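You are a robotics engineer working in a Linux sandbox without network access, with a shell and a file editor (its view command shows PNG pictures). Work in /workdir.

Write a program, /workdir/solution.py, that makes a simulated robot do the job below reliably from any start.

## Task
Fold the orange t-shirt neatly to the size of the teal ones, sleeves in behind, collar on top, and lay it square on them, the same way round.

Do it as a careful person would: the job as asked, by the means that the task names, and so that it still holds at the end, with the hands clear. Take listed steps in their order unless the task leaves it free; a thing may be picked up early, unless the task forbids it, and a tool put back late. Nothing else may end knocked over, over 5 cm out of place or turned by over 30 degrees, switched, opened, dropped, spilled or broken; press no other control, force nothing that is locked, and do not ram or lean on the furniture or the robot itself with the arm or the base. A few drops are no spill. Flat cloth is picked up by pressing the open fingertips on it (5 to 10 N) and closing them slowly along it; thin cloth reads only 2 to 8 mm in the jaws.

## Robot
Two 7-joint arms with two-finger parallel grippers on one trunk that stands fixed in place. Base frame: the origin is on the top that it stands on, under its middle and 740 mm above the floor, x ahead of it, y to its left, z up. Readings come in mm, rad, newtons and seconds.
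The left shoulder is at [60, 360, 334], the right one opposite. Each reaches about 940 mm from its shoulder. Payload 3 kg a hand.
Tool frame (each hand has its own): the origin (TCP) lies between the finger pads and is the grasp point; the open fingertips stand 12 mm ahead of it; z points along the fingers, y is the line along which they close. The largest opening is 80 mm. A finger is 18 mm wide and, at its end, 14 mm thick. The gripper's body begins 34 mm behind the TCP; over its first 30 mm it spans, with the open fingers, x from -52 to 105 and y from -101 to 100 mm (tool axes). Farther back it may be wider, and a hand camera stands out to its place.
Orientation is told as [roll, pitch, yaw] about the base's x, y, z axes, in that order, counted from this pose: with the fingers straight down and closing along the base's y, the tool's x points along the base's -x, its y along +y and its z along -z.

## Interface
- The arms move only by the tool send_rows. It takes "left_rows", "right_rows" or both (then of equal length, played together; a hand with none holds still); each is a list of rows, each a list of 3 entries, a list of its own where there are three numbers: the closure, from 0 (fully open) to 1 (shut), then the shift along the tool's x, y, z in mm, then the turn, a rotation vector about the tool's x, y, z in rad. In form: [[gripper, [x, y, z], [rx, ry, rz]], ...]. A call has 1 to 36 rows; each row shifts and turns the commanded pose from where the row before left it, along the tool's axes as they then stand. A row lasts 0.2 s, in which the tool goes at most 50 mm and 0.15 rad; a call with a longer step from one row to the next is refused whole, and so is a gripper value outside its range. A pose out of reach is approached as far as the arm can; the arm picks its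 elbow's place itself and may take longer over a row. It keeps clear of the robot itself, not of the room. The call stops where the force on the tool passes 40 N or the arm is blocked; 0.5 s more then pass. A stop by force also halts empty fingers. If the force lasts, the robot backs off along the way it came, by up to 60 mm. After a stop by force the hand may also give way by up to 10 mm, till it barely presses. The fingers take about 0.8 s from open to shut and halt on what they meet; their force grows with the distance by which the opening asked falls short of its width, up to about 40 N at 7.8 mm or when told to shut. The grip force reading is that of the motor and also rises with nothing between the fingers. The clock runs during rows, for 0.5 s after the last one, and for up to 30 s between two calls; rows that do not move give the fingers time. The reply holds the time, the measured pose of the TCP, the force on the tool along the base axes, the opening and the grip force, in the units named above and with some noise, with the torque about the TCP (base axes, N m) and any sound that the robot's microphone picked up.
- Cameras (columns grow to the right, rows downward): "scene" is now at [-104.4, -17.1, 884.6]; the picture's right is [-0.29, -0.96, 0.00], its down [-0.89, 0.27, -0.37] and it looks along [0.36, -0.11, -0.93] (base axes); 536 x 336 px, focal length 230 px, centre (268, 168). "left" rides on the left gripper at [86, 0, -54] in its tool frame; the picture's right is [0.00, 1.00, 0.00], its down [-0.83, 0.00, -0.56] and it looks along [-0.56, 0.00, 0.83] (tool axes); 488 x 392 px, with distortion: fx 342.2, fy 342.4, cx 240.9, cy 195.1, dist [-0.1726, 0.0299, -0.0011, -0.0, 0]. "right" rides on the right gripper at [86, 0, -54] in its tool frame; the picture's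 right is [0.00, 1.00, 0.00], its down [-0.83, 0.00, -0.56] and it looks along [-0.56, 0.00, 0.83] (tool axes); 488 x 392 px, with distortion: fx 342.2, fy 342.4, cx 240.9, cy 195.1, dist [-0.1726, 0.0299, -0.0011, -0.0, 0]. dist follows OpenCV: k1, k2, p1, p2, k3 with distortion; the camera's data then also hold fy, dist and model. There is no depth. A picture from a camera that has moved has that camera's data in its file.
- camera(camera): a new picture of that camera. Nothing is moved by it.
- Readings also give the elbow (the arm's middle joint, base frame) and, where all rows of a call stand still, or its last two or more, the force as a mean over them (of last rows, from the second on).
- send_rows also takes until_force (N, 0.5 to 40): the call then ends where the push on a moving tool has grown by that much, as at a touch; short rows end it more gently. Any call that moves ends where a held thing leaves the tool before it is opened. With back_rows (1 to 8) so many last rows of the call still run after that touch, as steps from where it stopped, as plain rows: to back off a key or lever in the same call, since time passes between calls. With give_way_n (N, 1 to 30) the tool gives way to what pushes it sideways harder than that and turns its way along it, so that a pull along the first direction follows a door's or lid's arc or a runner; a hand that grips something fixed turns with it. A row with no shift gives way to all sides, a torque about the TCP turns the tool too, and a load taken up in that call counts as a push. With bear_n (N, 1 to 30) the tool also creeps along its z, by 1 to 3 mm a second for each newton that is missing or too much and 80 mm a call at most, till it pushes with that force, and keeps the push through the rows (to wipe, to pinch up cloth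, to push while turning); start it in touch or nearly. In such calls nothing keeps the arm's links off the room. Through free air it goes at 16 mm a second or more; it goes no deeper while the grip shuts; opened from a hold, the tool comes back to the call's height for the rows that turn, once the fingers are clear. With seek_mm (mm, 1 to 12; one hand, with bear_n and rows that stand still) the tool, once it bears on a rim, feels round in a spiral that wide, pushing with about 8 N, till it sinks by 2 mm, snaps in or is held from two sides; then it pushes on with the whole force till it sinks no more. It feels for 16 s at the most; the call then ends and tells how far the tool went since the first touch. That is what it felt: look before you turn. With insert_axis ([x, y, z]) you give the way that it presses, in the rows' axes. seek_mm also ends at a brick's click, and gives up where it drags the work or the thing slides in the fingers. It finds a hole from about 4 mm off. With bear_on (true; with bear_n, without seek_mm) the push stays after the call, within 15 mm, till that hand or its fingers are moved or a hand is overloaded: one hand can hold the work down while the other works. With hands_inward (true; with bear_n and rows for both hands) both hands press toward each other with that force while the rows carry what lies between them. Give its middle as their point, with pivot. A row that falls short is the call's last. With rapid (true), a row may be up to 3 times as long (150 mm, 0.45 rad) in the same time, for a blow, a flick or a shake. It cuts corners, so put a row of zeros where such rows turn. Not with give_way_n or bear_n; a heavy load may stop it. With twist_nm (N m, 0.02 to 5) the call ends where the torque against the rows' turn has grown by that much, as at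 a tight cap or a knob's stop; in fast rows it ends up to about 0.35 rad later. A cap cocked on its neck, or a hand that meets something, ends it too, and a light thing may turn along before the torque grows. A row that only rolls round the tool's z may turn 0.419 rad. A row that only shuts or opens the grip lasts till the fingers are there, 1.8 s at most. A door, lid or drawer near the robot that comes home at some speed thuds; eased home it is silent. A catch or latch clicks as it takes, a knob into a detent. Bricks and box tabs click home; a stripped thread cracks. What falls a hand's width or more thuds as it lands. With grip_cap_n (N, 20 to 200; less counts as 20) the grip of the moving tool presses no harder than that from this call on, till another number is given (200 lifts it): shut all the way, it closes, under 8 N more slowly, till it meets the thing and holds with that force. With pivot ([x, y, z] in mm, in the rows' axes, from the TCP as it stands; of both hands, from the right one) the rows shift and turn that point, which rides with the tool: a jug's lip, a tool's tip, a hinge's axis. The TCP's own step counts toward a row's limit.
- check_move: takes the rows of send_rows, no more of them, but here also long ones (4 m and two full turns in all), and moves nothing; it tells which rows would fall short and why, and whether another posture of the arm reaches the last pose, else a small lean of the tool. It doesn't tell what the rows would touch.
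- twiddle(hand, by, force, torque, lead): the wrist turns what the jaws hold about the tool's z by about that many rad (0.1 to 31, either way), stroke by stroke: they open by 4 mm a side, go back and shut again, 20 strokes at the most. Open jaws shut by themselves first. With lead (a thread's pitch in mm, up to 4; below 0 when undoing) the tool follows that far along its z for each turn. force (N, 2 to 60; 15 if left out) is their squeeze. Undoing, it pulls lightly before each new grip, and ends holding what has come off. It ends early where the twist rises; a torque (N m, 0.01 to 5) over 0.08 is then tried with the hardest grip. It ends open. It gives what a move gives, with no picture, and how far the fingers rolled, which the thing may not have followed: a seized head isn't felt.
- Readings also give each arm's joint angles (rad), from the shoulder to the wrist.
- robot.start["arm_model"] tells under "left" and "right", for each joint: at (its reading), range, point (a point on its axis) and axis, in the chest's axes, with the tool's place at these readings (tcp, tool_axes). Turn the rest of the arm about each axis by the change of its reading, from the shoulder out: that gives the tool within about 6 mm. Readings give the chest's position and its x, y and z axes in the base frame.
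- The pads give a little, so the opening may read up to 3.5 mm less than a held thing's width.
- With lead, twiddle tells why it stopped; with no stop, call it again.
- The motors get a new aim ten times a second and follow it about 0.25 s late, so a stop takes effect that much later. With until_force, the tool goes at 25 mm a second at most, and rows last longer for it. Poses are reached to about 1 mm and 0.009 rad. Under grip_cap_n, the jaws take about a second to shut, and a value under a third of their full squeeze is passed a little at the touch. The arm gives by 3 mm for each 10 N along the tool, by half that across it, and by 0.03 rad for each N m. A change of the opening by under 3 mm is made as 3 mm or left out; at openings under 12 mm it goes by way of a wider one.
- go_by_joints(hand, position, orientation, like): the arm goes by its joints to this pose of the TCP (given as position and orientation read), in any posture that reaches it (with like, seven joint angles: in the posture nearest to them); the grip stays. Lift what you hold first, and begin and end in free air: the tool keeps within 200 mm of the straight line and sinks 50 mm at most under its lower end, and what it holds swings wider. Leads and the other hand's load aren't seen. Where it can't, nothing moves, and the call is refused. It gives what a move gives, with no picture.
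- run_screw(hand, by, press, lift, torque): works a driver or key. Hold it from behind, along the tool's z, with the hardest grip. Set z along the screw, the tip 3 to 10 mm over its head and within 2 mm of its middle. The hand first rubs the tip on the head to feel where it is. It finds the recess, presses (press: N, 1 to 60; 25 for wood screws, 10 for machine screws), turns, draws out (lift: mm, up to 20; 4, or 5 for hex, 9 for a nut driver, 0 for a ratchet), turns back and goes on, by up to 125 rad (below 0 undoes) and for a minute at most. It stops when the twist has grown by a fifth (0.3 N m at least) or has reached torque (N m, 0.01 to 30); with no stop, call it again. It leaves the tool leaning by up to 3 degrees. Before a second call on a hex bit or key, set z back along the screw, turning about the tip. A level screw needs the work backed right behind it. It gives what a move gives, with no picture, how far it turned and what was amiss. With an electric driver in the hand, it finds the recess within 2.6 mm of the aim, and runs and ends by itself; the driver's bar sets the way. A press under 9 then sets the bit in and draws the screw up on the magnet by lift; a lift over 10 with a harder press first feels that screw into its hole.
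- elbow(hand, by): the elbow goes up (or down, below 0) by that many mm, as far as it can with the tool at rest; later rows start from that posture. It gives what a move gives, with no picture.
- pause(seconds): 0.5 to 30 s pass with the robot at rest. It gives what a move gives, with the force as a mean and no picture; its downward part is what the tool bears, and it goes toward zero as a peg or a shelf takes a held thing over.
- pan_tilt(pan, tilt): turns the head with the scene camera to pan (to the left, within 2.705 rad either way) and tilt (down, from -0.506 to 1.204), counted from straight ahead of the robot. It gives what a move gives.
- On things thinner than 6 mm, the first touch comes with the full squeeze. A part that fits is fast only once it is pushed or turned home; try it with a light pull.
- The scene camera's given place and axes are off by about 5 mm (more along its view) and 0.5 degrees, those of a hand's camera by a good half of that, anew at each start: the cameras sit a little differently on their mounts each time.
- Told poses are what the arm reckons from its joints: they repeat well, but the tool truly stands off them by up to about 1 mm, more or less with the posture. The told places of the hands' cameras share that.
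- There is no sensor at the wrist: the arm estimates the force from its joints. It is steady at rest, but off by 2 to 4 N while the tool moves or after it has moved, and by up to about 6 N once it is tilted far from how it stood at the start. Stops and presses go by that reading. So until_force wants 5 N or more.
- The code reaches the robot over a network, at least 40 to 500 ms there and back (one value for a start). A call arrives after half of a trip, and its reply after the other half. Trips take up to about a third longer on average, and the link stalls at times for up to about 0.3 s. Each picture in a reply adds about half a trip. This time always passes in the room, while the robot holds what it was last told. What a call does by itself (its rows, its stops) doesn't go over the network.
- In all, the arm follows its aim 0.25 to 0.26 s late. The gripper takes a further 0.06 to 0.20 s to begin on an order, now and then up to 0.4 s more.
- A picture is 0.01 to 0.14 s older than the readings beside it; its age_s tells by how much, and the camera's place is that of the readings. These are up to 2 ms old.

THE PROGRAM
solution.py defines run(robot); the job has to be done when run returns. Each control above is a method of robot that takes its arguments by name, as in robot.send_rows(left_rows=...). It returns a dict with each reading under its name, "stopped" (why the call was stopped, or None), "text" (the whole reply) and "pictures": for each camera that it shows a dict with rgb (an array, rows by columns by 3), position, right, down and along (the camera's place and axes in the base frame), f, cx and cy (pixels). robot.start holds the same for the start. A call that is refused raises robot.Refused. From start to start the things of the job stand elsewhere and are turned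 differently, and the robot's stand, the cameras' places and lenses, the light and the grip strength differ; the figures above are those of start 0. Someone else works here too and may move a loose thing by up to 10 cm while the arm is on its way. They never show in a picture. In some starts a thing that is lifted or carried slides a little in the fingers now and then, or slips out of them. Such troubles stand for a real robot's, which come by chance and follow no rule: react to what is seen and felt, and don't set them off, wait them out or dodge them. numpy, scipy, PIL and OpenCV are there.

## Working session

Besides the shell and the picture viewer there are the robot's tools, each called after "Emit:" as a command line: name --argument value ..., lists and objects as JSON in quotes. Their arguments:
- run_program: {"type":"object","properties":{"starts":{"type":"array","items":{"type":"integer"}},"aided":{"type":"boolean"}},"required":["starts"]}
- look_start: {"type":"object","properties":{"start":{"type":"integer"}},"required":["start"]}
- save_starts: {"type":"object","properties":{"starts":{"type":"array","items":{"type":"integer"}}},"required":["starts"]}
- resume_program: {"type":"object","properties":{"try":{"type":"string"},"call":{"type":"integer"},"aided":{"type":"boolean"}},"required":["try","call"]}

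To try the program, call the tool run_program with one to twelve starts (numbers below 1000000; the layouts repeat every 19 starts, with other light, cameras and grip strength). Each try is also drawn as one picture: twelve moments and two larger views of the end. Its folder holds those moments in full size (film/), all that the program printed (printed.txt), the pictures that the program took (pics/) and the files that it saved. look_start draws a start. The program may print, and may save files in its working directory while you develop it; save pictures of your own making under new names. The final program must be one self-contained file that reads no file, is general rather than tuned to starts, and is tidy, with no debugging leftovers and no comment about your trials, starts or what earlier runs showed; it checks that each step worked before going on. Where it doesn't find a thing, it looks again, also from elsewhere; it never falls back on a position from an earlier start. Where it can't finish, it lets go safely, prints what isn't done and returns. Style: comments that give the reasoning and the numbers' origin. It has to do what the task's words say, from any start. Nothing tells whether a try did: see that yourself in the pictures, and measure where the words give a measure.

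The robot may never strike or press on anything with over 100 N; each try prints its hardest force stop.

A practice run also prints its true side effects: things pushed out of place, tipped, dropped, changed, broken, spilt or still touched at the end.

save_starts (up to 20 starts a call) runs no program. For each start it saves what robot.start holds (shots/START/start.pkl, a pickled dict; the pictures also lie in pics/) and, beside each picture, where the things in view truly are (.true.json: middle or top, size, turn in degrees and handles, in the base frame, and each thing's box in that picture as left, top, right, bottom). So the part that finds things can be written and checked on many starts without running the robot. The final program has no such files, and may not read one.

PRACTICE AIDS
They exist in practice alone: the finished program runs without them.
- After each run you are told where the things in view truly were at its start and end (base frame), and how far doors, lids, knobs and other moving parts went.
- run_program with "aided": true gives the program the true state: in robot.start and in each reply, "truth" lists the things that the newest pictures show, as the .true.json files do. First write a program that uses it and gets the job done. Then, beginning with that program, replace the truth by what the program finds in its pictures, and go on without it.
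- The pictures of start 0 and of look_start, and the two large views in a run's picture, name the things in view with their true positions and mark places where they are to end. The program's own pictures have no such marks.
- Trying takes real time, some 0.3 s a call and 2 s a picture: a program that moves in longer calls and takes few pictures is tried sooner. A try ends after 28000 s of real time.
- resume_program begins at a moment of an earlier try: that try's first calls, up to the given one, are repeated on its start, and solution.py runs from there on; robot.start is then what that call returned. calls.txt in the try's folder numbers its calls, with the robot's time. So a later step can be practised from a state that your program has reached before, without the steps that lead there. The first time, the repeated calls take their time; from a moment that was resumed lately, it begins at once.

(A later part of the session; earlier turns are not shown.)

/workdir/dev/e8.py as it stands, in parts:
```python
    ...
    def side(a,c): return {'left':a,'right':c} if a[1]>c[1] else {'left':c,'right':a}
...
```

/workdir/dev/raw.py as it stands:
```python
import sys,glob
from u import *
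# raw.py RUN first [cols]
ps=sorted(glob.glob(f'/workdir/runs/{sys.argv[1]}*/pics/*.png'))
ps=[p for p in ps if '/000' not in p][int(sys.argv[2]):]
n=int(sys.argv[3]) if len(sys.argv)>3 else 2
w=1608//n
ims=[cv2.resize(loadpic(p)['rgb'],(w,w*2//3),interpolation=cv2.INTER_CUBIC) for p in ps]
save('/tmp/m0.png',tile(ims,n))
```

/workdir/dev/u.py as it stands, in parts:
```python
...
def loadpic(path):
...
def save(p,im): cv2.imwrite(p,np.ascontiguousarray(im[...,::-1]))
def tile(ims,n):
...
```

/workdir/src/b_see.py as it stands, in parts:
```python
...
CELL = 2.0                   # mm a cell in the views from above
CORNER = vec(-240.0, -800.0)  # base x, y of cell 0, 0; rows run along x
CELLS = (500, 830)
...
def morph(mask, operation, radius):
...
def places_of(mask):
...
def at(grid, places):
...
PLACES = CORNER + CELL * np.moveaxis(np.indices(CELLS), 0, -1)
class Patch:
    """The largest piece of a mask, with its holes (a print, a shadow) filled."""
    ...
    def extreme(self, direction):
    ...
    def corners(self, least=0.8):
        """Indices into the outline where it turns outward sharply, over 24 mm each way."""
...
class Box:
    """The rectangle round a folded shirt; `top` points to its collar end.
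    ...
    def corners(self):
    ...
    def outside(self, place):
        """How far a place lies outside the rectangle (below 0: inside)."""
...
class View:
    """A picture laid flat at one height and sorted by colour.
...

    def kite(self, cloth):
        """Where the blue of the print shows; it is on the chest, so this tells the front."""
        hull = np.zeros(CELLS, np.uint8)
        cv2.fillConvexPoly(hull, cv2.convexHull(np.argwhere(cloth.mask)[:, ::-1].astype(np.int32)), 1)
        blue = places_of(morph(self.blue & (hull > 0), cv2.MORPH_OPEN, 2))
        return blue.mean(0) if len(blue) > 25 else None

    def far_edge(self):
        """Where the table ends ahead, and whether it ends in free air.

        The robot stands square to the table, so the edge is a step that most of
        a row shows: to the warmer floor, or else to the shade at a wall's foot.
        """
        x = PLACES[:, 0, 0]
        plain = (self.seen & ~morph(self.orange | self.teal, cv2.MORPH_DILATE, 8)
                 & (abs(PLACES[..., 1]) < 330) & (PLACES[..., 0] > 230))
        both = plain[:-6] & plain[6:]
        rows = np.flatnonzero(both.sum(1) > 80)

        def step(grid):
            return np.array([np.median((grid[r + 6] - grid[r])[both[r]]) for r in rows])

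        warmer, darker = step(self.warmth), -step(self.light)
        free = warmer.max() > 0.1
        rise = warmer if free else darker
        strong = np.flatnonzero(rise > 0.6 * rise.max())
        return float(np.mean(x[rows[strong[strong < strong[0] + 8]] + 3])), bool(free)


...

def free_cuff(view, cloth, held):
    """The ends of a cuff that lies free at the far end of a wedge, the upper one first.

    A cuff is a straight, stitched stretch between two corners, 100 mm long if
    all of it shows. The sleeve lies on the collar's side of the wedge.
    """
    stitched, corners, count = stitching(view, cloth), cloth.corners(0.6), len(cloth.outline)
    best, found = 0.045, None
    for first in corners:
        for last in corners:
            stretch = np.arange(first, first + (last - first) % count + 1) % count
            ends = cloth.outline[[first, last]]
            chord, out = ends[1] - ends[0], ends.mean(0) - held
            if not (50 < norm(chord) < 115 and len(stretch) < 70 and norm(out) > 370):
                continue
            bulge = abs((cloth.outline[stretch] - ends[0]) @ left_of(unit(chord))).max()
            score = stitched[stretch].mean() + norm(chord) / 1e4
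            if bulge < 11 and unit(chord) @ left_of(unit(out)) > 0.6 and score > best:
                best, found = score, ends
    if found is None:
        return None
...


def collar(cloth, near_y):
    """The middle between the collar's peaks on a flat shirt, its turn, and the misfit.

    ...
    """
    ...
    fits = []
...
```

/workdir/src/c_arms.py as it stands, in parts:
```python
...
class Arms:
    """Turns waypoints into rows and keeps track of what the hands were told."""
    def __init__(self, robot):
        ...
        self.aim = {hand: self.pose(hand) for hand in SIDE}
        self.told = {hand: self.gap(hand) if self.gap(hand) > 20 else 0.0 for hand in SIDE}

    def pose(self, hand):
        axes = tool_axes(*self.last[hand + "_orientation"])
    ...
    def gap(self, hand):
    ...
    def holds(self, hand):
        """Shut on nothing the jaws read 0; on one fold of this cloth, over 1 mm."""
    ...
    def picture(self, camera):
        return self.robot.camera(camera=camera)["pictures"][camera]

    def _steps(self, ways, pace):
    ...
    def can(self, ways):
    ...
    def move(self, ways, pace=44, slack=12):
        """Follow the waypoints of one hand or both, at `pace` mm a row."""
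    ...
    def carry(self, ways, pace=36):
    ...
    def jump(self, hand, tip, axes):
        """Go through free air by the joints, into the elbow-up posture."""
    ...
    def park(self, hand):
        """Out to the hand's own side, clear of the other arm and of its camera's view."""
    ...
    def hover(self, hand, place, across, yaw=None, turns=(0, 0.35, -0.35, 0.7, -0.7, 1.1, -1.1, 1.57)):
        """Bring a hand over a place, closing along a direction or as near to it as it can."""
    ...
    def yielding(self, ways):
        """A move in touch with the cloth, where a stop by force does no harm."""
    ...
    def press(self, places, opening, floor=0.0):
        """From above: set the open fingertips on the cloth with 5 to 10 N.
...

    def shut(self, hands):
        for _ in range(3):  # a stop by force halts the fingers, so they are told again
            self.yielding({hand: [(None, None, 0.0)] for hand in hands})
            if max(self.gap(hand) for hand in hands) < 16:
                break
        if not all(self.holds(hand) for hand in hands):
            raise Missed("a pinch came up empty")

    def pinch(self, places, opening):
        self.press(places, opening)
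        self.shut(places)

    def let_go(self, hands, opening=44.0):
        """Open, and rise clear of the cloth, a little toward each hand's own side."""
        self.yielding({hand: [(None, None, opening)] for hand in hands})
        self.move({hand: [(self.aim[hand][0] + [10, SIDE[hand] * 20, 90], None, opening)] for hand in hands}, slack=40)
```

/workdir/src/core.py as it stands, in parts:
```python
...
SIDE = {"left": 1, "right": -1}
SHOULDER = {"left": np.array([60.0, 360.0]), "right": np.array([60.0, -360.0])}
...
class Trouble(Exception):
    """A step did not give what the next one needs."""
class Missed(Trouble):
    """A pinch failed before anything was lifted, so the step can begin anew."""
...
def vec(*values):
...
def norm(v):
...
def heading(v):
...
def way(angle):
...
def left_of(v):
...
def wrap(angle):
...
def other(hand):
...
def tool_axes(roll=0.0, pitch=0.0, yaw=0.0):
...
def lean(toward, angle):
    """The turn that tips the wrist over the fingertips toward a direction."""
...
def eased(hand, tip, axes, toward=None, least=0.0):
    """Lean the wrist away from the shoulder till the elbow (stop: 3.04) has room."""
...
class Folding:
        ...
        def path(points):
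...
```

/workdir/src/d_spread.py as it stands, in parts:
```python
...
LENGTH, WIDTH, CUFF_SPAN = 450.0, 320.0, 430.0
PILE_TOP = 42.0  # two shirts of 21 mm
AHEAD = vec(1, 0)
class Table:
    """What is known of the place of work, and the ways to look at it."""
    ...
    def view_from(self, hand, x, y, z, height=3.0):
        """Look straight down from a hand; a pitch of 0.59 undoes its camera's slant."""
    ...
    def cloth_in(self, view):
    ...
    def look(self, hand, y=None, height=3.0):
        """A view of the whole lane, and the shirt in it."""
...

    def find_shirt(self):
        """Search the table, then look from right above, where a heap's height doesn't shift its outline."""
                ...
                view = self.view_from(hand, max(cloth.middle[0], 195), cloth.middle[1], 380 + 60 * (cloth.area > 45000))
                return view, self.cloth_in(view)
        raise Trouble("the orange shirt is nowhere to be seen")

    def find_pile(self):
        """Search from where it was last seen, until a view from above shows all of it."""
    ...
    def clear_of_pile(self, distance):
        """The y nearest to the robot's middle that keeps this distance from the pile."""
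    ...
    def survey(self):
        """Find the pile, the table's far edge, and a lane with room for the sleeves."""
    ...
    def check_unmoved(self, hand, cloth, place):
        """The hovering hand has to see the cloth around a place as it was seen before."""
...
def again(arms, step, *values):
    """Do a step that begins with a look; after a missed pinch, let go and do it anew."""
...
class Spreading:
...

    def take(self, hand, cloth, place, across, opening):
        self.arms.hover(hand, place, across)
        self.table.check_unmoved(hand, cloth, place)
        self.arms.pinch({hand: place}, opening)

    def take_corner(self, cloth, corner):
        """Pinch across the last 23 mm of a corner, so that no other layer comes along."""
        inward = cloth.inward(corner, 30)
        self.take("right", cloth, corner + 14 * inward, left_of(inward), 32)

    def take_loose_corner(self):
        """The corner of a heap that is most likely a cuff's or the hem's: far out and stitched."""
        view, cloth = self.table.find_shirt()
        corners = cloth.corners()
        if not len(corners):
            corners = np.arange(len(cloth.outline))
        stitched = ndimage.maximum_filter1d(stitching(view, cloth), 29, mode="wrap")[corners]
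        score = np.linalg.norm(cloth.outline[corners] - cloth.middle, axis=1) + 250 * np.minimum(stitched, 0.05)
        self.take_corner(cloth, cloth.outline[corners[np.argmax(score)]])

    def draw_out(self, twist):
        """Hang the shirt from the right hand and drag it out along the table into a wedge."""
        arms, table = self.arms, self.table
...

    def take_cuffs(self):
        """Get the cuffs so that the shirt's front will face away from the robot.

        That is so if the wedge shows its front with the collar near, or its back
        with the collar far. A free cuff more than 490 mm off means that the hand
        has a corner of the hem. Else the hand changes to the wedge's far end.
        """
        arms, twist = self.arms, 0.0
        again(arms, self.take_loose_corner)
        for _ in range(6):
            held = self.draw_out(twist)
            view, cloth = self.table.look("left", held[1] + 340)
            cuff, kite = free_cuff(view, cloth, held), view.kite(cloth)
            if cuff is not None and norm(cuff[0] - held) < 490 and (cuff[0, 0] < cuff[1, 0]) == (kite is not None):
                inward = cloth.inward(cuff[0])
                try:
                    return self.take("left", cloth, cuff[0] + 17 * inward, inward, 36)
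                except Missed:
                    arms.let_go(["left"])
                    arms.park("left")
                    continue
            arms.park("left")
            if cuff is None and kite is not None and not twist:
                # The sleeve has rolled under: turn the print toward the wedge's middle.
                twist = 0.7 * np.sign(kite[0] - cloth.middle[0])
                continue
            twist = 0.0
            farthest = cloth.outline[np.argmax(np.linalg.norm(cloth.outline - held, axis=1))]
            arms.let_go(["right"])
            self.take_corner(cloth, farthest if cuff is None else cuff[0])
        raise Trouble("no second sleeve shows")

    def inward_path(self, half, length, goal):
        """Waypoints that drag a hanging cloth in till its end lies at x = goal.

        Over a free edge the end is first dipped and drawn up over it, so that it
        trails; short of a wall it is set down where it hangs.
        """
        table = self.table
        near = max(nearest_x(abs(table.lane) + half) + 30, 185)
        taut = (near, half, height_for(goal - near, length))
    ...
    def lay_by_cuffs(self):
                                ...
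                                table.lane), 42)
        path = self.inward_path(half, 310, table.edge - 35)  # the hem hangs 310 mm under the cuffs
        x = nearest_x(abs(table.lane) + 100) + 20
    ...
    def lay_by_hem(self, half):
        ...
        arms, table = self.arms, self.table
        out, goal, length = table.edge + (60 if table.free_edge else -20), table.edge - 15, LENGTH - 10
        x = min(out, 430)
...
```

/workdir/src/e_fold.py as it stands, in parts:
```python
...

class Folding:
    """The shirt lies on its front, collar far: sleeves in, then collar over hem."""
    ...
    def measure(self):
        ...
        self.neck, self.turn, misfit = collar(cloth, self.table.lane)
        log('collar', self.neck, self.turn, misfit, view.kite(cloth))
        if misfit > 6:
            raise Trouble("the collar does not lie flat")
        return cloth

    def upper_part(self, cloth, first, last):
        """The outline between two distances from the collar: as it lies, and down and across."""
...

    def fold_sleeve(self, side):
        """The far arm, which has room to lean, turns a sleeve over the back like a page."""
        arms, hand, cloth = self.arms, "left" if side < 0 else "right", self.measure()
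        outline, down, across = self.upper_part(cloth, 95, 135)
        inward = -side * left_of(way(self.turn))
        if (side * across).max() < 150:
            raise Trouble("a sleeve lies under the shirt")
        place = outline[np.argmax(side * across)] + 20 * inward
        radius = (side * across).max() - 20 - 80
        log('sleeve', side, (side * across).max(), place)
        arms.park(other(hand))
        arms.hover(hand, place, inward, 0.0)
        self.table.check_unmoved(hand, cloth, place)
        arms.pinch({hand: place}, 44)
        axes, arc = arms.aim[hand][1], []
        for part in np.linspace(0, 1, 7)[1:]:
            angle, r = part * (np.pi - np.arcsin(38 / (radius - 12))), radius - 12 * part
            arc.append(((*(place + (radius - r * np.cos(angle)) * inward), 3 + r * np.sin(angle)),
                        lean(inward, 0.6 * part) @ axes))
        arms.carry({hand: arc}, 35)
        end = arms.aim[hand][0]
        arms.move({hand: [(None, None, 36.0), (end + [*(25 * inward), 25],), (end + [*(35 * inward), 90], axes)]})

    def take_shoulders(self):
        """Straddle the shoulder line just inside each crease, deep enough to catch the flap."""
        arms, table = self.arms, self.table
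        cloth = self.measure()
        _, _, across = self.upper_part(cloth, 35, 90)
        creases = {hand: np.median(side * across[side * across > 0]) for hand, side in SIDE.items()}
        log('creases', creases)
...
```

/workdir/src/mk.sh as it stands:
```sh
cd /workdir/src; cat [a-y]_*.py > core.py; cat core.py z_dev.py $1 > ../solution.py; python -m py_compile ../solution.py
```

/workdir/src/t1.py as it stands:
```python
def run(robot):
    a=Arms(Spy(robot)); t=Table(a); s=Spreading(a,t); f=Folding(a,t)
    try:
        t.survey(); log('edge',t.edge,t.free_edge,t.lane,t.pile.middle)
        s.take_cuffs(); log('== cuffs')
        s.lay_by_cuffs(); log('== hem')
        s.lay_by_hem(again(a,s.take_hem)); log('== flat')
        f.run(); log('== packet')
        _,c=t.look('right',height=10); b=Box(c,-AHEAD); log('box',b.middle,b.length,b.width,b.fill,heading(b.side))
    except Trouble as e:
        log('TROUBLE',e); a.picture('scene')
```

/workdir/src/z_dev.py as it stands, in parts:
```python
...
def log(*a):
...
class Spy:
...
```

View /tmp/m0.png

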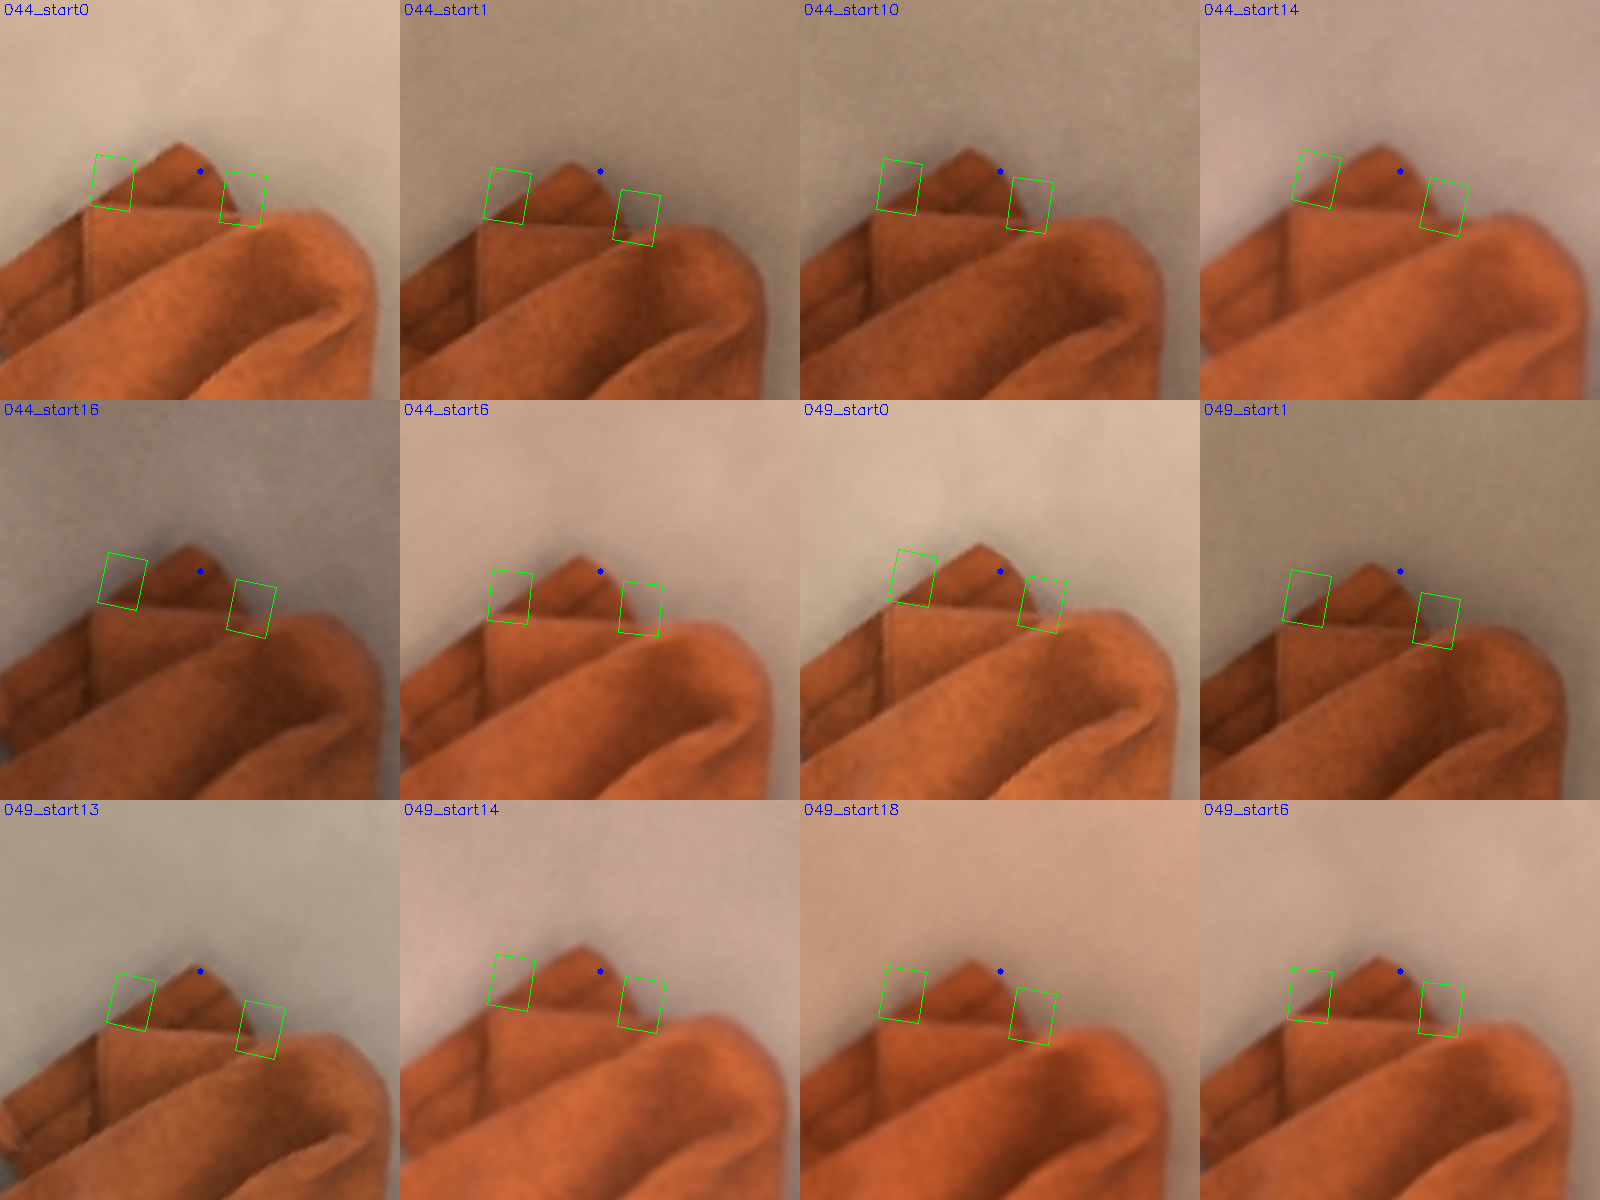

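```bash
cd /workdir; cp -r src src_old2; cd src; python - <<'E'
import re
def sub(fn,a,b,cnt=1):
    s=open(fn).read(); assert a in s,(fn,a); open(fn,'w').write(s.replace(a,b,cnt))
# ---- seeing
s=open('b_see.py').read()
i=s.index('\ndef free_cuff'); j=s.index('def collar(')
s=s[:i]+s[j:]
i=s.index('    def kite('); j=s.index('    def far_edge')
s=s[:i]+'''    def kite(self, cloth):
        """The print on the chest: its place, and the way to the hem if all of it shows.

        Two of its four panes are blue, about 1200 mm2 together. The line from the
        small pane to the large one runs 0.6 rad clockwise of the tail.
        """
        hull = np.zeros(CELLS, np.uint8)
        cv2.fillConvexPoly(hull, cv2.convexHull(np.argwhere(cloth.mask)[:, ::-1].astype(np.int32)), 1)
        blue = places_of(morph(self.blue & (hull > 0), cv2.MORPH_OPEN, 2))
        if len(blue) < 25:
            return None, None
        offsets = blue - blue.mean(0)
        line = np.linalg.svd(offsets, full_matrices=False)[2][0]
        line *= -np.sign(np.mean((offsets @ line) ** 3))
        return blue.mean(0), way(heading(line) + 0.6) if len(blue) > 180 else None

'''+s[j:]
open('b_see.py','w').write(s)
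E
sh mk.sh t1.py; cd ../dev; cat > k1.py <<'E'
import sys,glob; sys.path.insert(0,'../src')
import u
from core import *
ims=[]
for name in sys.argv[1].split(','):
    r,s,n=name.split('/')
    c=u.loadpic(glob.glob(f'/workdir/runs/{r}_start{s}/pics/{n}*.png')[0])
    v=View(c); cl=Patch(v.orange&(PLACES[...,0]<520)); k,t=v.kite(cl)
    if k is None: print(name,None); continue
    b=morph(v.blue&(np.linalg.norm(PLACES-k,axis=-1)<60),cv2.MORPH_OPEN,2); o=places_of(b)-k
    U,S,V=np.linalg.svd(o,full_matrices=False); l=o@V[0]
    print(name,k.round(),b.sum(),None if t is None else round(np.degrees(heading(t))),(S/len(o)**.5).round(1),round(np.mean(l**3)/l.std()**3,2))
    i,j=np.rint((k-CORNER)/CELL).astype(int); im=v.rgb.astype(np.uint8).copy(); im[b]=(0,255,0)
    ims.append(cv2.resize(im[i-40:i+40,j-40:j+40][::-1,::-1],None,fx=3,fy=3,interpolation=0))
u.save('/tmp/m0.png',u.tile(ims,7))
E
python k1.py 044/0/023,044/1/022,044/6/023,044/10/021,044/14/023,044/16/023,049/0/029,049/0/036,049/1/026,049/1/033,049/6/025,049/6/032,049/6/049,049/6/056,049/6/079,049/13/074,049/14/028,049/18/025,049/18/032,049/18/066,049/0/054,049/0/122,049/1/119
```

```text
044/0/023 [ 324. -136.] 149 None [15.4  6.9] 0.33
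044/1/022 [326. -72.] 239 6 [18.5  8.6] -0.32
044/6/023 [298. -92.] 149 None [10.3  5.3] -0.25
044/10/021 [312. -75.] 196 1 [17.9  7.7] -0.22
044/14/023 [298. -74.] 215 18 [16.9  8.4] -0.14
044/16/023 [324. -66.] 245 8 [17.9  8.8] -0.19
049/0/029 [ 316. -143.] 215 17 [18.4  8.1] -0.23
049/0/036 [ 330. -139.] 226 2 [17.8  8.4] -0.3
049/1/026 [313. -74.] 244 10 [18.5  8.9] -0.28
049/1/033 [314. -76.] 216 7 [18.1  8.1] -0.3
049/6/025 [358. -77.] 233 3 [18.6  8.5] -0.31
049/6/032 [314. -75.] 237 15 [18.   8.7] -0.29
049/6/049 [ 403. -169.] 113 None [8.3 4.7] -0.09
049/6/056 [ 403. -165.] 250 170 [18.8  9. ] 0.12
049/6/079 [ 373. -160.] 199 -25 [18.6  7.1] 0.15
049/13/074 None
049/14/028 [291. -81.] 216 21 [17.5  8.5] -0.23
049/18/025 [288. -83.] 214 11 [17.6  8.6] -0.43
049/18/032 [294. -80.] 214 10 [18.2  8.1] -0.27
049/18/066 [ 293. -131.] 139 None [13.7  6.4] -0.34
049/0/054 [240. -82.] 223 -2 [18.   8.3] -0.21
049/0/122 [370.  -8.] 215 -7 [17.   7.7] -0.18
049/1/119 [360. -15.] 164 None [17.5  6.5] -0.21
```

View /tmp/m0.png

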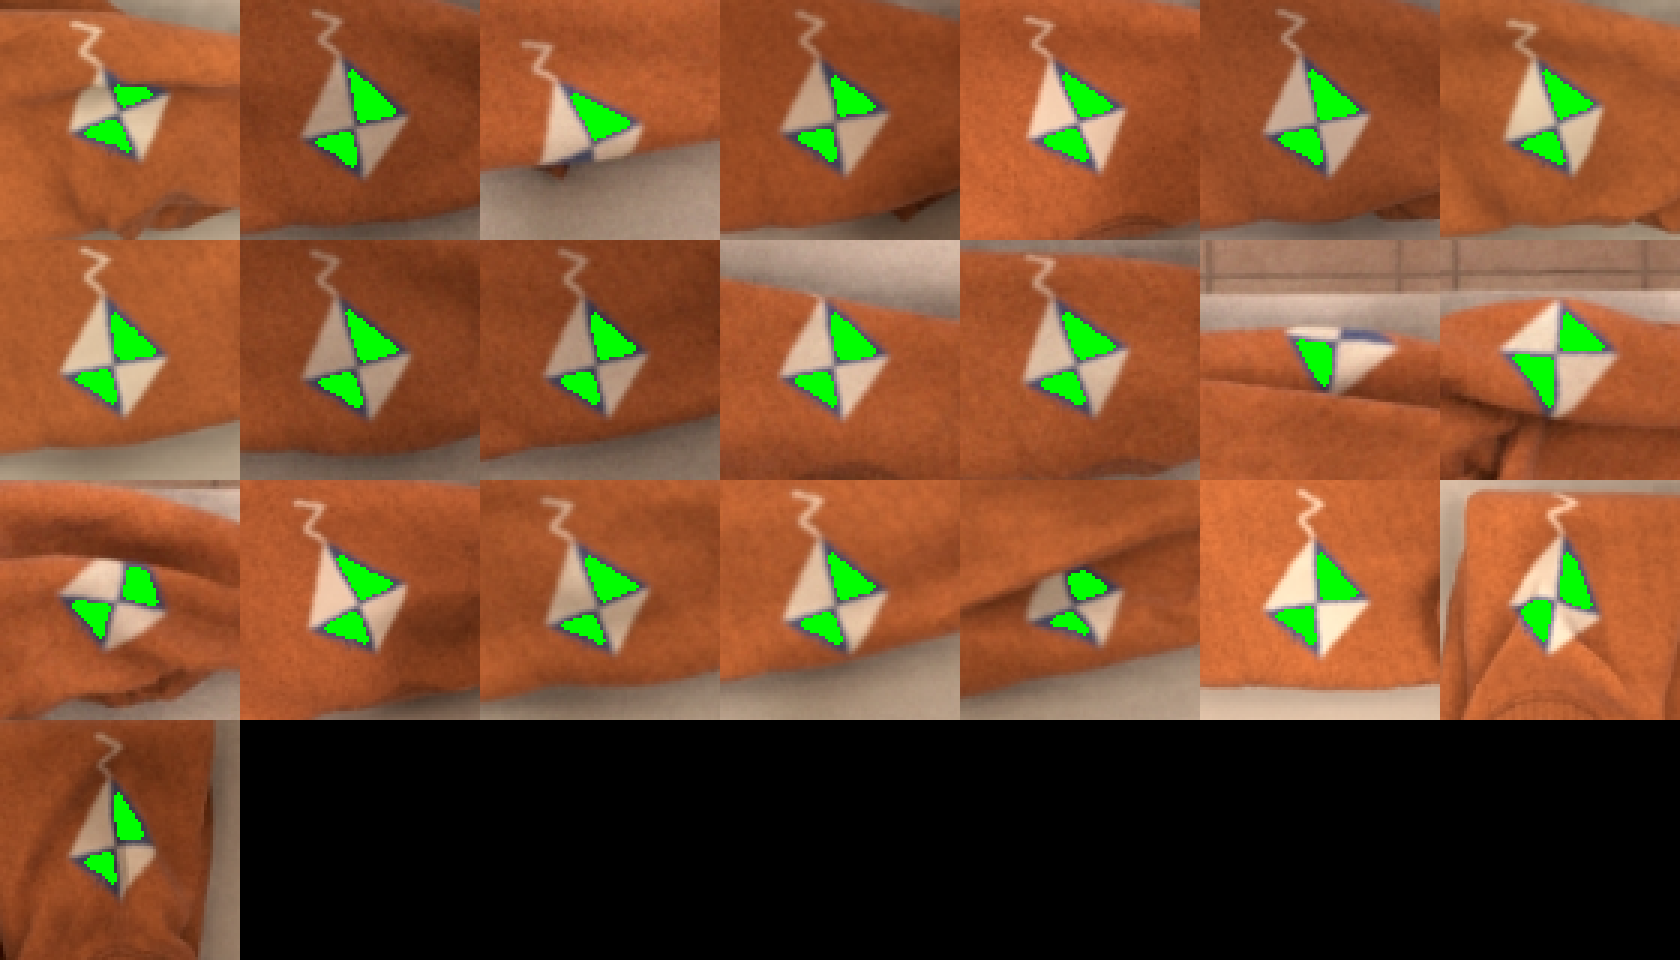

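```bash
cd /workdir/src; python - <<'E'
def sub(fn,a,b,cnt=1):
    s=open(fn).read(); assert a in s,(fn,a); open(fn,'w').write(s.replace(a,b,cnt))
def cut(fn,a,b,new):
    s=open(fn).read(); i=s.index(a); j=s.index(b,i) if b else len(s); open(fn,'w').write(s[:i]+new+s[j:])
sub('b_see.py','about 1200 mm2 together','about 900 mm2 together')
# ---- arms
sub('c_arms.py','''        self.told = {hand: self.gap(hand) if self.gap(hand) > 20 else 0.0 for hand in SIDE}
''','''        self.told = {hand: self.gap(hand) if self.gap(hand) > 20 else 0.0 for hand in SIDE}
        self.trim = {}  # how far a camera is off its told place, along its right and down
''')
sub('c_arms.py','''        return self.robot.camera(camera=camera)["pictures"][camera]
''','''        picture = dict(self.robot.camera(camera=camera)["pictures"][camera])
        shift = self.trim.get(camera, vec(0, 0)) @ [picture["right"], picture["down"]]
        picture["position"] = picture["position"] + shift
        return picture
''')
cut('c_arms.py','    def shut(','    def let_go(','''    def shut(self, hands):
        for _ in range(3):  # a stop by force halts the fingers, so they are told again
            self.yielding({hand: [(None, None, 0.0)] for hand in hands})
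            if max(self.gap(hand) for hand in hands) < 16:
                break
        if not all(self.holds(hand) for hand in hands):
            raise Missed("a pinch came up empty")

    def pinch(self, places, opening, floor=0.0):
        self.press(places, opening, floor)
        self.shut(places)

    def scoop(self, hand, place, inward, opening, floor=0.0):
        """Pinch an edge with the inner finger standing still, so that it pins the cloth."""
        self.press({hand: place}, opening, floor)
        self.yielding({hand: [(self.aim[hand][0] + [*((opening / 2 - 6) * inward), -1], None, 12.0, 5),
                              (None, None, 0.0)]})
        if self.last["stopped"] or not self.holds(hand):
            self.shut([hand])

''')
# ---- table
sub('d_spread.py','''    def find_shirt(self):''','''    def trim_camera(self, view):
        """Look again from the same place, turned by a quarter: a camera that is off shows the heap elsewhere."""
        arms, first = self.arms, view.picture
        yaw = heading(first["down"]) + np.pi / 2
        tip = vec(*(first["position"][:2] + 105 * way(yaw)), arms.aim["right"][0][2])
        if not arms.jump("right", tip, tool_axes(pitch=0.59, yaw=yaw)):
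            return view
        view, second = View(arms.picture("right")), view
        axes = [np.array([v.picture["right"][:2], v.picture["down"][:2]]).T for v in (view, second)]
        error = np.linalg.solve(axes[0] - axes[1], self.cloth_in(view).middle - self.cloth_in(second).middle)
        log('trim', error)
        if norm(error) > 10:  # no mount is that far off: the heap has been moved
            return view
        arms.trim["right"] = -error
        return View(arms.picture("right"))

    def floor(self, place):
        return PILE_TOP if self.pile.outside(place) < 0 else 0.0

    def find_shirt(self):''')
sub('d_spread.py','''                return view, self.cloth_in(view)
''','''                if hand == "right" and hand not in self.arms.trim:
                    view = self.trim_camera(view)
                return view, self.cloth_in(view)
''')
cut('d_spread.py','    def take(self','    def take_loose_corner','''    def take(self, hand, cloth, place, across, opening):
        self.arms.hover(hand, place, across)
        self.table.check_unmoved(hand, cloth, place)
        self.arms.pinch({hand: place}, opening, self.table.floor(place))

    def take_corner(self, cloth, corner):
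        """Pinch across the last 22 mm of a corner, so that no other layer comes along.

        A fingertip that stands on a thick fold would pass over the thin corner,
        so the hand is turned till both stand as far from the cloth as they can.
        """
        inward = cloth.inward(corner, 30)
        place, room = corner + 13 * inward, ndimage.distance_transform_edt(~cloth.mask)
        room -= ndimage.distance_transform_edt(cloth.mask)

        def clearance(across):
            return min(at(room, place + u * across + v * left_of(across)) for u in (-36, -24, 24, 36) for v in (-9, 9))

        ways = [way(heading(inward) + np.pi / 2 + turn) for turn in (0, 0.1, -0.1, 0.2, -0.2, 0.3, -0.3, 0.4, -0.4)]
        self.take("right", cloth, place, max(ways, key=clearance), 42)

''')
cut('d_spread.py','    def take_cuffs','    def inward_path','''    def take_cuffs(self):
        """Get the cuffs so that the shirt's front will face away from the robot.

        Dragged by a cuff, the shirt lies open with the print about 240 mm from
        the hand, and the other cuff as far beyond it on the collar's side. If that
        side is the near one, the left hand takes that cuff; if not, the right hand
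        changes to it. Any other hold leads to a cuff by way of the farthest corners.
        """
        arms, twist = self.arms, 0.0
        again(arms, self.take_loose_corner)
        for _ in range(8):
            held = self.draw_out(twist)
            view, cloth = self.table.look("left", held[1] + 340)
            kite, tail = view.kite(cloth)
            corner = cloth.outline[np.argmax(np.linalg.norm(cloth.outline - held, axis=1))]
            by_cuff = tail is not None and abs(tail[0]) > 0.75 and 195 < norm(kite - held) < 300
            if by_cuff:
                corner = cloth.extreme(vec(-0.8 * np.sign(tail[0]), 1))
                by_cuff = norm(corner - kite) > (195 if twist else 222)  # or the sleeve has rolled under
            log('wedge', kite, tail, corner, by_cuff, twist)
            if by_cuff and tail[0] > 0:
                inward = cloth.inward(corner)
                try:
                    return self.take("left", cloth, corner + 17 * inward, inward, 36)
                except Missed:
                    arms.let_go(["left"])
                    arms.park("left")
                    continue
            arms.park("left")
            if not by_cuff and not twist:
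                # Turn the print to the top, or toward the wedge's middle, and drag again.
                twist = -2.6 if kite is None else 0.7 * np.sign(kite[0] - cloth.middle[0])
                continue
            twist = 0.0
            arms.let_go(["right"])
            try:
                self.take_corner(cloth, corner)
            except Missed:
                arms.let_go(["right"])
                again(arms, self.take_loose_corner)
        raise Trouble("no second sleeve shows")

''')
sub('d_spread.py','self.inward_path(half, 310, table.edge - 35)  # the hem hangs 310 mm under the cuffs','self.inward_path(half, 365, table.edge - 30)  # the hem hangs up to 365 mm under the cuffs')
sub('d_spread.py','table.edge - 15, LENGTH - 10','table.edge - 20, LENGTH - 25')
# ---- folding
sub('e_fold.py','''        log('collar', self.neck, self.turn, misfit, view.kite(cloth))
        if misfit > 6:
            raise Trouble("the collar does not lie flat")''','''        log('collar', self.neck, self.turn, misfit, view.kite(cloth))
        if view.kite(cloth)[0] is not None:
            raise Trouble("the shirt does not lie on its front")
        if misfit > 7:
            raise Trouble("the collar does not lie flat")''')
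cut('e_fold.py','    def fold_sleeve','    def take_shoulders','''    def fold_sleeve(self, side):
        """The far arm, which has room to lean, turns a sleeve over the back like a page.

        The pinch swings about the crease, a little slack till it is above it so
        that the shirt stays put, and lets go 38 mm up with the flap just taut.
        """
        arms, hand, cloth = self.arms, "left" if side < 0 else "right", self.measure()
        outline, _, across = self.upper_part(cloth, 95, 135)
        inward, reach = -side * left_of(way(self.turn)), (side * across).max()
        if reach < 150:
            raise Trouble("a sleeve lies under the shirt")
        edge = outline[np.argmax(side * across)]
        log('sleeve', side, reach, edge)
        arms.park(other(hand))
        arms.hover(hand, edge + 16 * inward, inward, 0.0)
        self.table.check_unmoved(hand, cloth, edge)
        arms.scoop(hand, edge + 16 * inward, inward, 44)
        crease, radius = edge + (reach - CREASE) * inward, reach - 38 - CREASE - 6
        axes, arc = arms.aim[hand][1], []
        for part in np.linspace(0, 1, 7)[1:]:
            angle = part * (np.pi - np.arcsin(min(35 / radius, 1)))
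            r = radius * (1 - 0.15 * max(np.sin(2 * angle), 0))
            arc.append(((*(crease - r * np.cos(angle) * inward + SKEW * part * way(self.turn)), 3 + r * np.sin(angle)),
                        lean(inward, 0.6 * part) @ axes))
        arms.carry({hand: arc}, 35)
        end = arms.aim[hand][0]
        arms.move({hand: [(None, None, 36.0), (end + [*(20 * inward), 30],), (end + [*(30 * inward), 90], axes)]})

''')
sub('e_fold.py','''class Folding:''','''CREASE = 92.0  # from the shirt's middle: half the width of a teal shirt
SKEW = 10.0


class Folding:''')
E
cat > f_place.py <<'E'
# ---------------------------------------------------------- onto the pile

class Placing:
    """Hung from one hand the folded shirt would fall open, so it is towed by an edge."""

    def __init__(self, arms, table):
        self.arms, self.table = arms, table
        self.top = -AHEAD  # where its collar points

    def run(self):
        again(self.arms, self.bring)
        for _ in range(3):
            if again(self.arms, self.square_up):
                return
        raise Trouble("the folded shirt does not lie square on the pile")

    def measure(self, cloth):
        packet, pile = Box(cloth, self.top), self.table.pile
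        self.top = packet.top
        log('packet', packet.middle, packet.length, packet.width, packet.fill, np.degrees(heading(packet.side)),
            'pile', pile.middle, pile.length, pile.width, np.degrees(heading(pile.side)))
        return packet

    def take_edge(self, hand, cloth, edge, outward, yaw, floor):
        """Scoop up all layers of an edge: the outer finger starts 8 mm clear of it and scrapes.

        Returns where the hand holds the cloth.
        """
        arms = self.arms
        for _ in range(2):
            arms.hover(hand, edge - 20 * outward, outward, yaw, (0, 0.35, -0.35))
            self.table.check_unmoved(hand, cloth, edge)
            arms.aim[hand] = (arms.aim[hand][0], arms.aim[hand][1])
            arms.move({hand: [(None, lean(outward, 0.1) @ arms.aim[hand][1], 56.0)]})
            arms.scoop(hand, edge - 20 * outward, -outward, 56, floor)
            break
        return arms.aim[hand][0][:2]

    def tow(self, hand, packet, outward, poses):
        """Drag the held packet through poses (middle, turn, height of the hand) and let go."""
        arms = self.arms
        grip, axes = arms.aim[hand]
        offset, yaw = grip[:2] - packet.middle, heading(axes[:, 1]) - np.pi / 2
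        points = []
        for middle, turn, z in poses:
            tip = vec(*(middle + norm(offset) * way(heading(offset) + turn)), z)
            out = way(heading(outward) + turn)
            away = left_of(out) * np.sign(left_of(out) @ (tip[:2] - SHOULDER[hand]))
            points.append((tip, eased(hand, tip, lean(out, 0.2) @ tool_axes(yaw=yaw + turn), away)))
        arms.carry({hand: points}, 22)
        arms.yielding({hand: [(tip + [*(20 * out), 2], None, 50.0, 4), (tip + [*(35 * out), 20],)]})
        arms.move({hand: [(tip + [*(35 * out), 100],)]}, slack=40)

    def bring(self):
        """Tow the packet by the side that faces the pile, up over its edge and onto it."""
        arms, table = self.arms, self.table
        table.find_pile()
        pile = table.pile
        _, cloth = table.look("right", table.clear_of_pile(185), 10)
        packet = self.measure(cloth)
        edge = packet.middle + packet.width / 2 * packet.side
        arms.park("right")
        self.take_edge("left", cloth, edge, packet.side, 0.0, 0.0)
        turn = wrap(heading(pile.side) - heading(packet.side))
        goal = pile.middle + 8 * pile.side
        beside = vec(np.clip(goal[0], 285, None), goal[1] - 190)
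        poses = [(packet.middle + 12 * packet.side, 0, 22)]
        if beside[1] > packet.middle[1] + 120:
            poses.append((beside - [0, 100], 0.2 * turn, 30))
        poses += [(beside, 0.5 * turn, 100), ((beside + goal) / 2, turn, 105),
                  (goal - 35 * pile.side, turn, 72), (goal, turn, PILE_TOP + 14)]
        self.tow("left", packet, packet.side, poses)
        self.top = pile.top

    def square_up(self):
        arms, table, pile = self.arms, self.table, self.table.pile
        hand = "left" if pile.middle[1] > 60 else "right"
        view = table.view_from(hand, *pile.middle, 400, PILE_TOP + 5)
        packet = self.measure(table.cloth_in(view))
        return True


E
cat > t2.py <<'E'
def run(robot):
    a=Arms(Spy(robot)); t=Table(a); f=Folding(a,t); p=Placing(a,t)
    try:
        t.survey(); log('edge',t.edge,t.free_edge,t.lane,t.pile.middle)
        f.run(); log('== packet')
        p.run()
    except Trouble as e:
        log('TROUBLE',e); a.picture('scene')
E
sh mk.sh t2.py
```

```text
(no output)
```

Emit:
resume_program --try "049_start1" --call 52 --aided true

```text
start 1: the program ran to its end; ended at 250 s after 64 calls; force stops 0; side effects: none; picture: runs/050_start1/film.png
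truly, at the start (base frame, mm): orange t-shirt middle [226.0, 44.0, 22.0], its own corners (two of the hem, then the upper outer ends) [[281.0, 49.0, 3.0], [220.0, 40.0, 2.0], [216.0, 114.0, 1.0], [228.0, -79.0, 2.0]], the middle of its top edge [171.0, 27.0, 2.0], 22% lying open; folded teal t-shirt middle [289.0, 472.0, 31.0], turned 93.0 degrees; folded teal t-shirt middle [278.0, 466.0, 10.0], turned 91.0 degrees
truly, at the end (base frame, mm): orange t-shirt middle [298.0, 469.0, 56.0], its own corners (two of the hem, then the upper outer ends) [[221.0, 457.0, 52.0], [218.0, 518.0, 51.0], [272.0, 542.0, 58.0], [254.0, 369.0, 43.0]], the middle of its top edge [196.0, 470.0, 43.0], 27% lying open; folded teal t-shirt middle [289.0, 472.0, 31.0], turned 93.0 degrees; folded teal t-shirt middle [278.0, 466.0, 10.0], turned 91.0 degrees
```

```bash
cd /workdir; cat runs/050_start1/log.txt | cut -c1-190 | grep -v '^pic'; ls runs/050_start1/pics/*.png | xargs -n1 basename | tr '\n' ' '; cd dev; python raw.py 050_start1 0 4
```

```text
pan_ t=120.8 r=2 
jump t=123.4 r=6 r [ 440 -480  320] F-1 g35.9 u-144 q[-0.3 -0.5 -0.   2.5 -0.   1.1 -0.8] 
jump t=125.4 r=8 l [401 460 400] F1 g36.3 u-75 q[-0.3 -0.2  0.   2.1  0.   1.9  0. ] 
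jump t=127.9 r=13 l [440 480 320] F1 g36.3 u-143 q[-0.3 -0.5 -0.   2.5 -0.   1.1 -0.8] 
jump t=130.9 r=18 r [395   0 440] F-0 g35.9 u19 q[0.3 0.1 0.4 1.6 0.3 1.9 0.7] 
edge 493.0 True 0.0 [294.53746176 472.9008266 ]
collar [449.33333333   2.        ] 2.7755575615628914e-16 2.129668311486493 (None, None)
sleeve -1 213.90831387396605 [ 352.47095726 -211.90831387]
jump t=135.2 r=27 r [ 440 -480  320] F-0 g35.9 u-143 q[-0.3 -0.5 -0.   2.5 -0.   1.1 -0.8] 
jump t=138.7 r=33 l [ 352 -196  130] F1 g36.3 u61 q[ 1.1  0.5  0.   1.9 -0.   0.7  1.1] 
send t=140.8 r=37 l [ 353 -196   15] F2 g44.4 u90 q[ 1.1  0.7  0.   1.9 -0.   0.6  1.1] 
send t=142.3 r=43 l [ 353 -196    3] F6 g44.4 u94 q[ 1.1  0.7  0.   1.9 -0.   0.5  1.1] 
send t=145.2 r=63 l [ 353 -181    3] F5 g4.1 u92 q[ 1.1  0.7  0.   1.9 -0.   0.5  1.1] 
send t=147.5 r=79 l [363 -20  38] F2 g4.1 u206 q[-0.2  0.8  0.9  2.6  0.2 -0.3  0.3] 
send t=150.1 r=94 l [363  10 128] F1 g36.3 u24 q[ 0.3  0.1  0.5  2.5 -0.1  0.5  0.9] 
jump t=153.3 r=99 l [440 480 320] F-1 g36.3 u-143 q[-0.3 -0.5 -0.   2.5 -0.   1.1 -0.8] 
jump t=156.3 r=102 r [424   0 440] F0 g35.9 u40 q[0.4 0.2 0.3 1.5 0.3 1.9 0.7] 
collar [448.92307692   2.        ] 2.7755575615628914e-16 1.9911401729583547 (None, None)
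sleeve 1 241.9903332930123 [336.25437812 243.99033329]
jump t=159.3 r=106 r [337 228 130] F-1 g35.9 u60 q[ 1.1  0.5  0.   1.8 -0.   0.8  1.1] 
send t=161.6 r=110 r [336 228  14] F-1 g44.0 u85 q[ 1.1  0.8  0.   1.8 -0.   0.6  1.1] 
send t=163.1 r=116 r [336 228   3] F3 g44.0 u87 q[ 1.1  0.8  0.   1.8 -0.   0.6  1.1] 
send t=170.2 r=152 r [337 213   3] F5 g3.7 u86 q[ 1.1  0.8  0.   1.8 -0.   0.6  1.1] 
send t=173.3 r=179 r [346  -6  38] F-0 g3.7 u212 q[-0.3  0.8  1.1  2.7  0.5 -0.4 -0. ] 
send t=175.9 r=202 r [346 -36 128] F-1 g35.5 u0 q[ 0.2  0.   0.6  2.6 -0.   0.5  0.9] 
jump t=178.8 r=207 r [423   0 440] F-1 g35.5 u39 q[0.4 0.2 0.3 1.6 0.3 1.9 0.7] 
collar [448.46153846   2.        ] 2.7755575615628914e-16 1.788009969828153 (None, None)
creases {'left': np.float64(94.01684325391005), 'right': np.float64(90.67870239419734)}
jump t=182.6 r=212 r [ 423 -145  170] F-0 g35.5 u-42 q[ 0.6 -0.1 -0.   2.7  0.1  0.6 -1.1] 
jump t=184.9 r=217 l [423 152 170] F1 g36.3 u-44 q[ 0.6 -0.1 -0.1  2.7  0.1  0.6 -1.1] 
send t=186.8 r=220 l [424  82  90] F1 g36.3 u38 q[ 0.6  0.2  0.   2.6  0.1  0.4 -1. ] r [424 -74  90] F0 g35.5 u40 q[ 0.6  0.2  0.   2.5  0.1  0.4 -1. ] 
send t=187.9 r=224 l [423  82  16] F1 g58.1 u94 q[ 0.6  0.4  0.   2.5  0.1  0.2 -1. ] r [423 -74  16] F0 g57.7 u96 q[ 0.6  0.4  0.1  2.5  0.1  0.2 -1. ] 
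send t=189.5 r=239 l [423  82   4] F7 g58.1 u104 q[ 0.6  0.5  0.1  2.5  0.1  0.2 -1. ] r [424 -74   5] F7 g57.7 u103 q[ 0.6  0.5  0.   2.5  0.1  0.2 -1. ] 
send t=191.0 r=255 l [424  82   4] F10 g3.7 u104 q[ 0.6  0.4  0.1  2.5  0.1  0.2 -1. ] r [424 -74   5] F8 g3.3 u103 q[ 0.6  0.5  0.   2.5  0.1  0.2 -1. ] 
send t=193.4 r=283 l [364  81 250] F-1 g3.3 u-89 q[ 0.7 -0.3  0.   2.6  0.1  0.8 -0.9] r [364 -76 249] F-2 g3.3 u-88 q[ 0.7 -0.3  0.1  2.6  0.1  0.8 -0.9] 
send t=195.9 r=304 l [265  78 440] F0 g3.3 u-161 q[ 0.7 -0.7  0.1  2.4  0.1  1.4 -0.7] r [265 -78 440] F0 g3.3 u-161 q[ 0.7 -0.7  0.1  2.4  0.1  1.4 -0.7] 
send t=200.4 r=332 l [556  79 160] F1 g3.3 u67 q[ 0.4  0.3  0.1  2.2  0.   0.7 -1.1] r [555 -79 159] F-0 g3.3 u63 q[ 0.6  0.3 -0.   2.2  0.1  0.7 -1.1] 
send t=204.2 r=358 l [271  79  32] F2 g3.3 u67 q[ 0.4  0.3  0.3  2.7 -1.6  0.2  0.8] r [271 -78  31] F0 g3.3 u58 q[ 0.6  0.3  0.1  2.7 -1.6  0.1  0.8] 
send t=209.9 r=414 l [271  79  32] F1 g29.6 u67 q[ 0.4  0.3  0.3  2.7 -1.6  0.2  0.8] r [270 -78  32] F0 g30.3 u58 q[ 0.6  0.3  0.1  2.7 -1.6  0.1  0.8] 
send t=210.8 r=429 l [251  78  32] F-1 g29.6 u63 q[ 0.4  0.3  0.4  2.7 -1.7  0.2  0.8] r [251 -78  32] F-2 g30.3 u53 q[ 0.6  0.2  0.2  2.7 -1.7  0.1  0.9] 
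send t=213.6 r=462 l [251 103 122] F-0 g29.6 u-65 q[ 0.8 -0.3  0.1  3.   0.2  0.4 -0.8] r [ 250 -104  122] F-1 g30.3 u-67 q[ 0.8 -0.3  0.2  3.   0.2  0.4 -0.8] 
== packet
jump t=216.3 r=467 r [ 440 -480  320] F0 g30.3 u-143 q[-0.3 -0.5 -0.   2.5 -0.   1.1 -0.8] 
jump t=219.4 r=473 l [389 519 400] F1 g29.6 u-64 q[-0.4 -0.2 -0.   2.  -0.   1.9  0. ] 
jump t=221.9 r=477 l [440 480 320] F2 g29.6 u-144 q[-0.3 -0.5 -0.   2.5 -0.   1.1 -0.8] 
jump t=224.8 r=480 r [423   0 440] F-0 g30.3 u39 q[0.4 0.2 0.2 1.5 0.3 1.9 0.7] 
packet [3.33056352e+02 1.64716600e-01] 217.2705066686015 189.52288169287655 0.9156405096343155 90.55329957593422 pile [294.68923781 473.93518578] 214.50607068545068 177.09482166765184 93.494
jump t=228.2 r=484 r [ 440 -480  320] F-1 g30.3 u-143 q[-0.3 -0.5 -0.   2.5 -0.   1.1 -0.8] 
jump t=231.3 r=489 l [332  75 129] F2 g29.6 u-25 q[ 0.8 -0.1  0.   2.7  0.   0.5  0.8] 
send t=233.5 r=492 l [332  75 129] F1 g55.5 u-28 q[ 0.8 -0.1 -0.   2.8  0.2  0.4  0.6] 
send t=234.8 r=496 l [332  75  18] F1 g55.5 u68 q[0.7 0.3 0.2 2.7 0.5 0.  0.4] 
send t=236.3 r=507 l [333  75   6] F8 g55.5 u82 q[ 0.7  0.4  0.2  2.7  0.5 -0.   0.4] 
send t=238.3 r=527 l [334  53   8] F15 g7.8 u76 q[0.8 0.4 0.1 2.7 0.5 0.  0.4] 
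send t=244.7 r=588 l [291 535  56] F2 g7.4 u-3 q[-0.7  0.   0.   2.9  0.2  0.4 -0.8] 
send t=246.4 r=605 l [289 569  77] F0 g50.0 u-13 q[-0.7 -0.  -0.   2.8  0.1  0.5 -0.8] 
send t=247.6 r=611 l [289 569 157] F-1 g50.0 u-74 q[-0.8 -0.3  0.   2.8  0.1  0.8 -0.8] 
jump t=249.9 r=615 l [389 520 400] F1 g50.0 u-62 q[-0.5 -0.2  0.   2.  -0.   1.9  0. ] 
packet [293.24635736 466.08262259] 215.2059756539397 202.67826915330443 0.903764143467429 89.51466208073361 pile [294.68923781 473.93518578] 214.50607068545068 177.09482166765184 93.49457614
074_left.png 078_right.png 079_scene.png 080_right.png 085_left.png 095_right.png 098_right.png 106_right.png 110_left.png 127_left.png 130_right.png 135_left.png 145_left.png 
```

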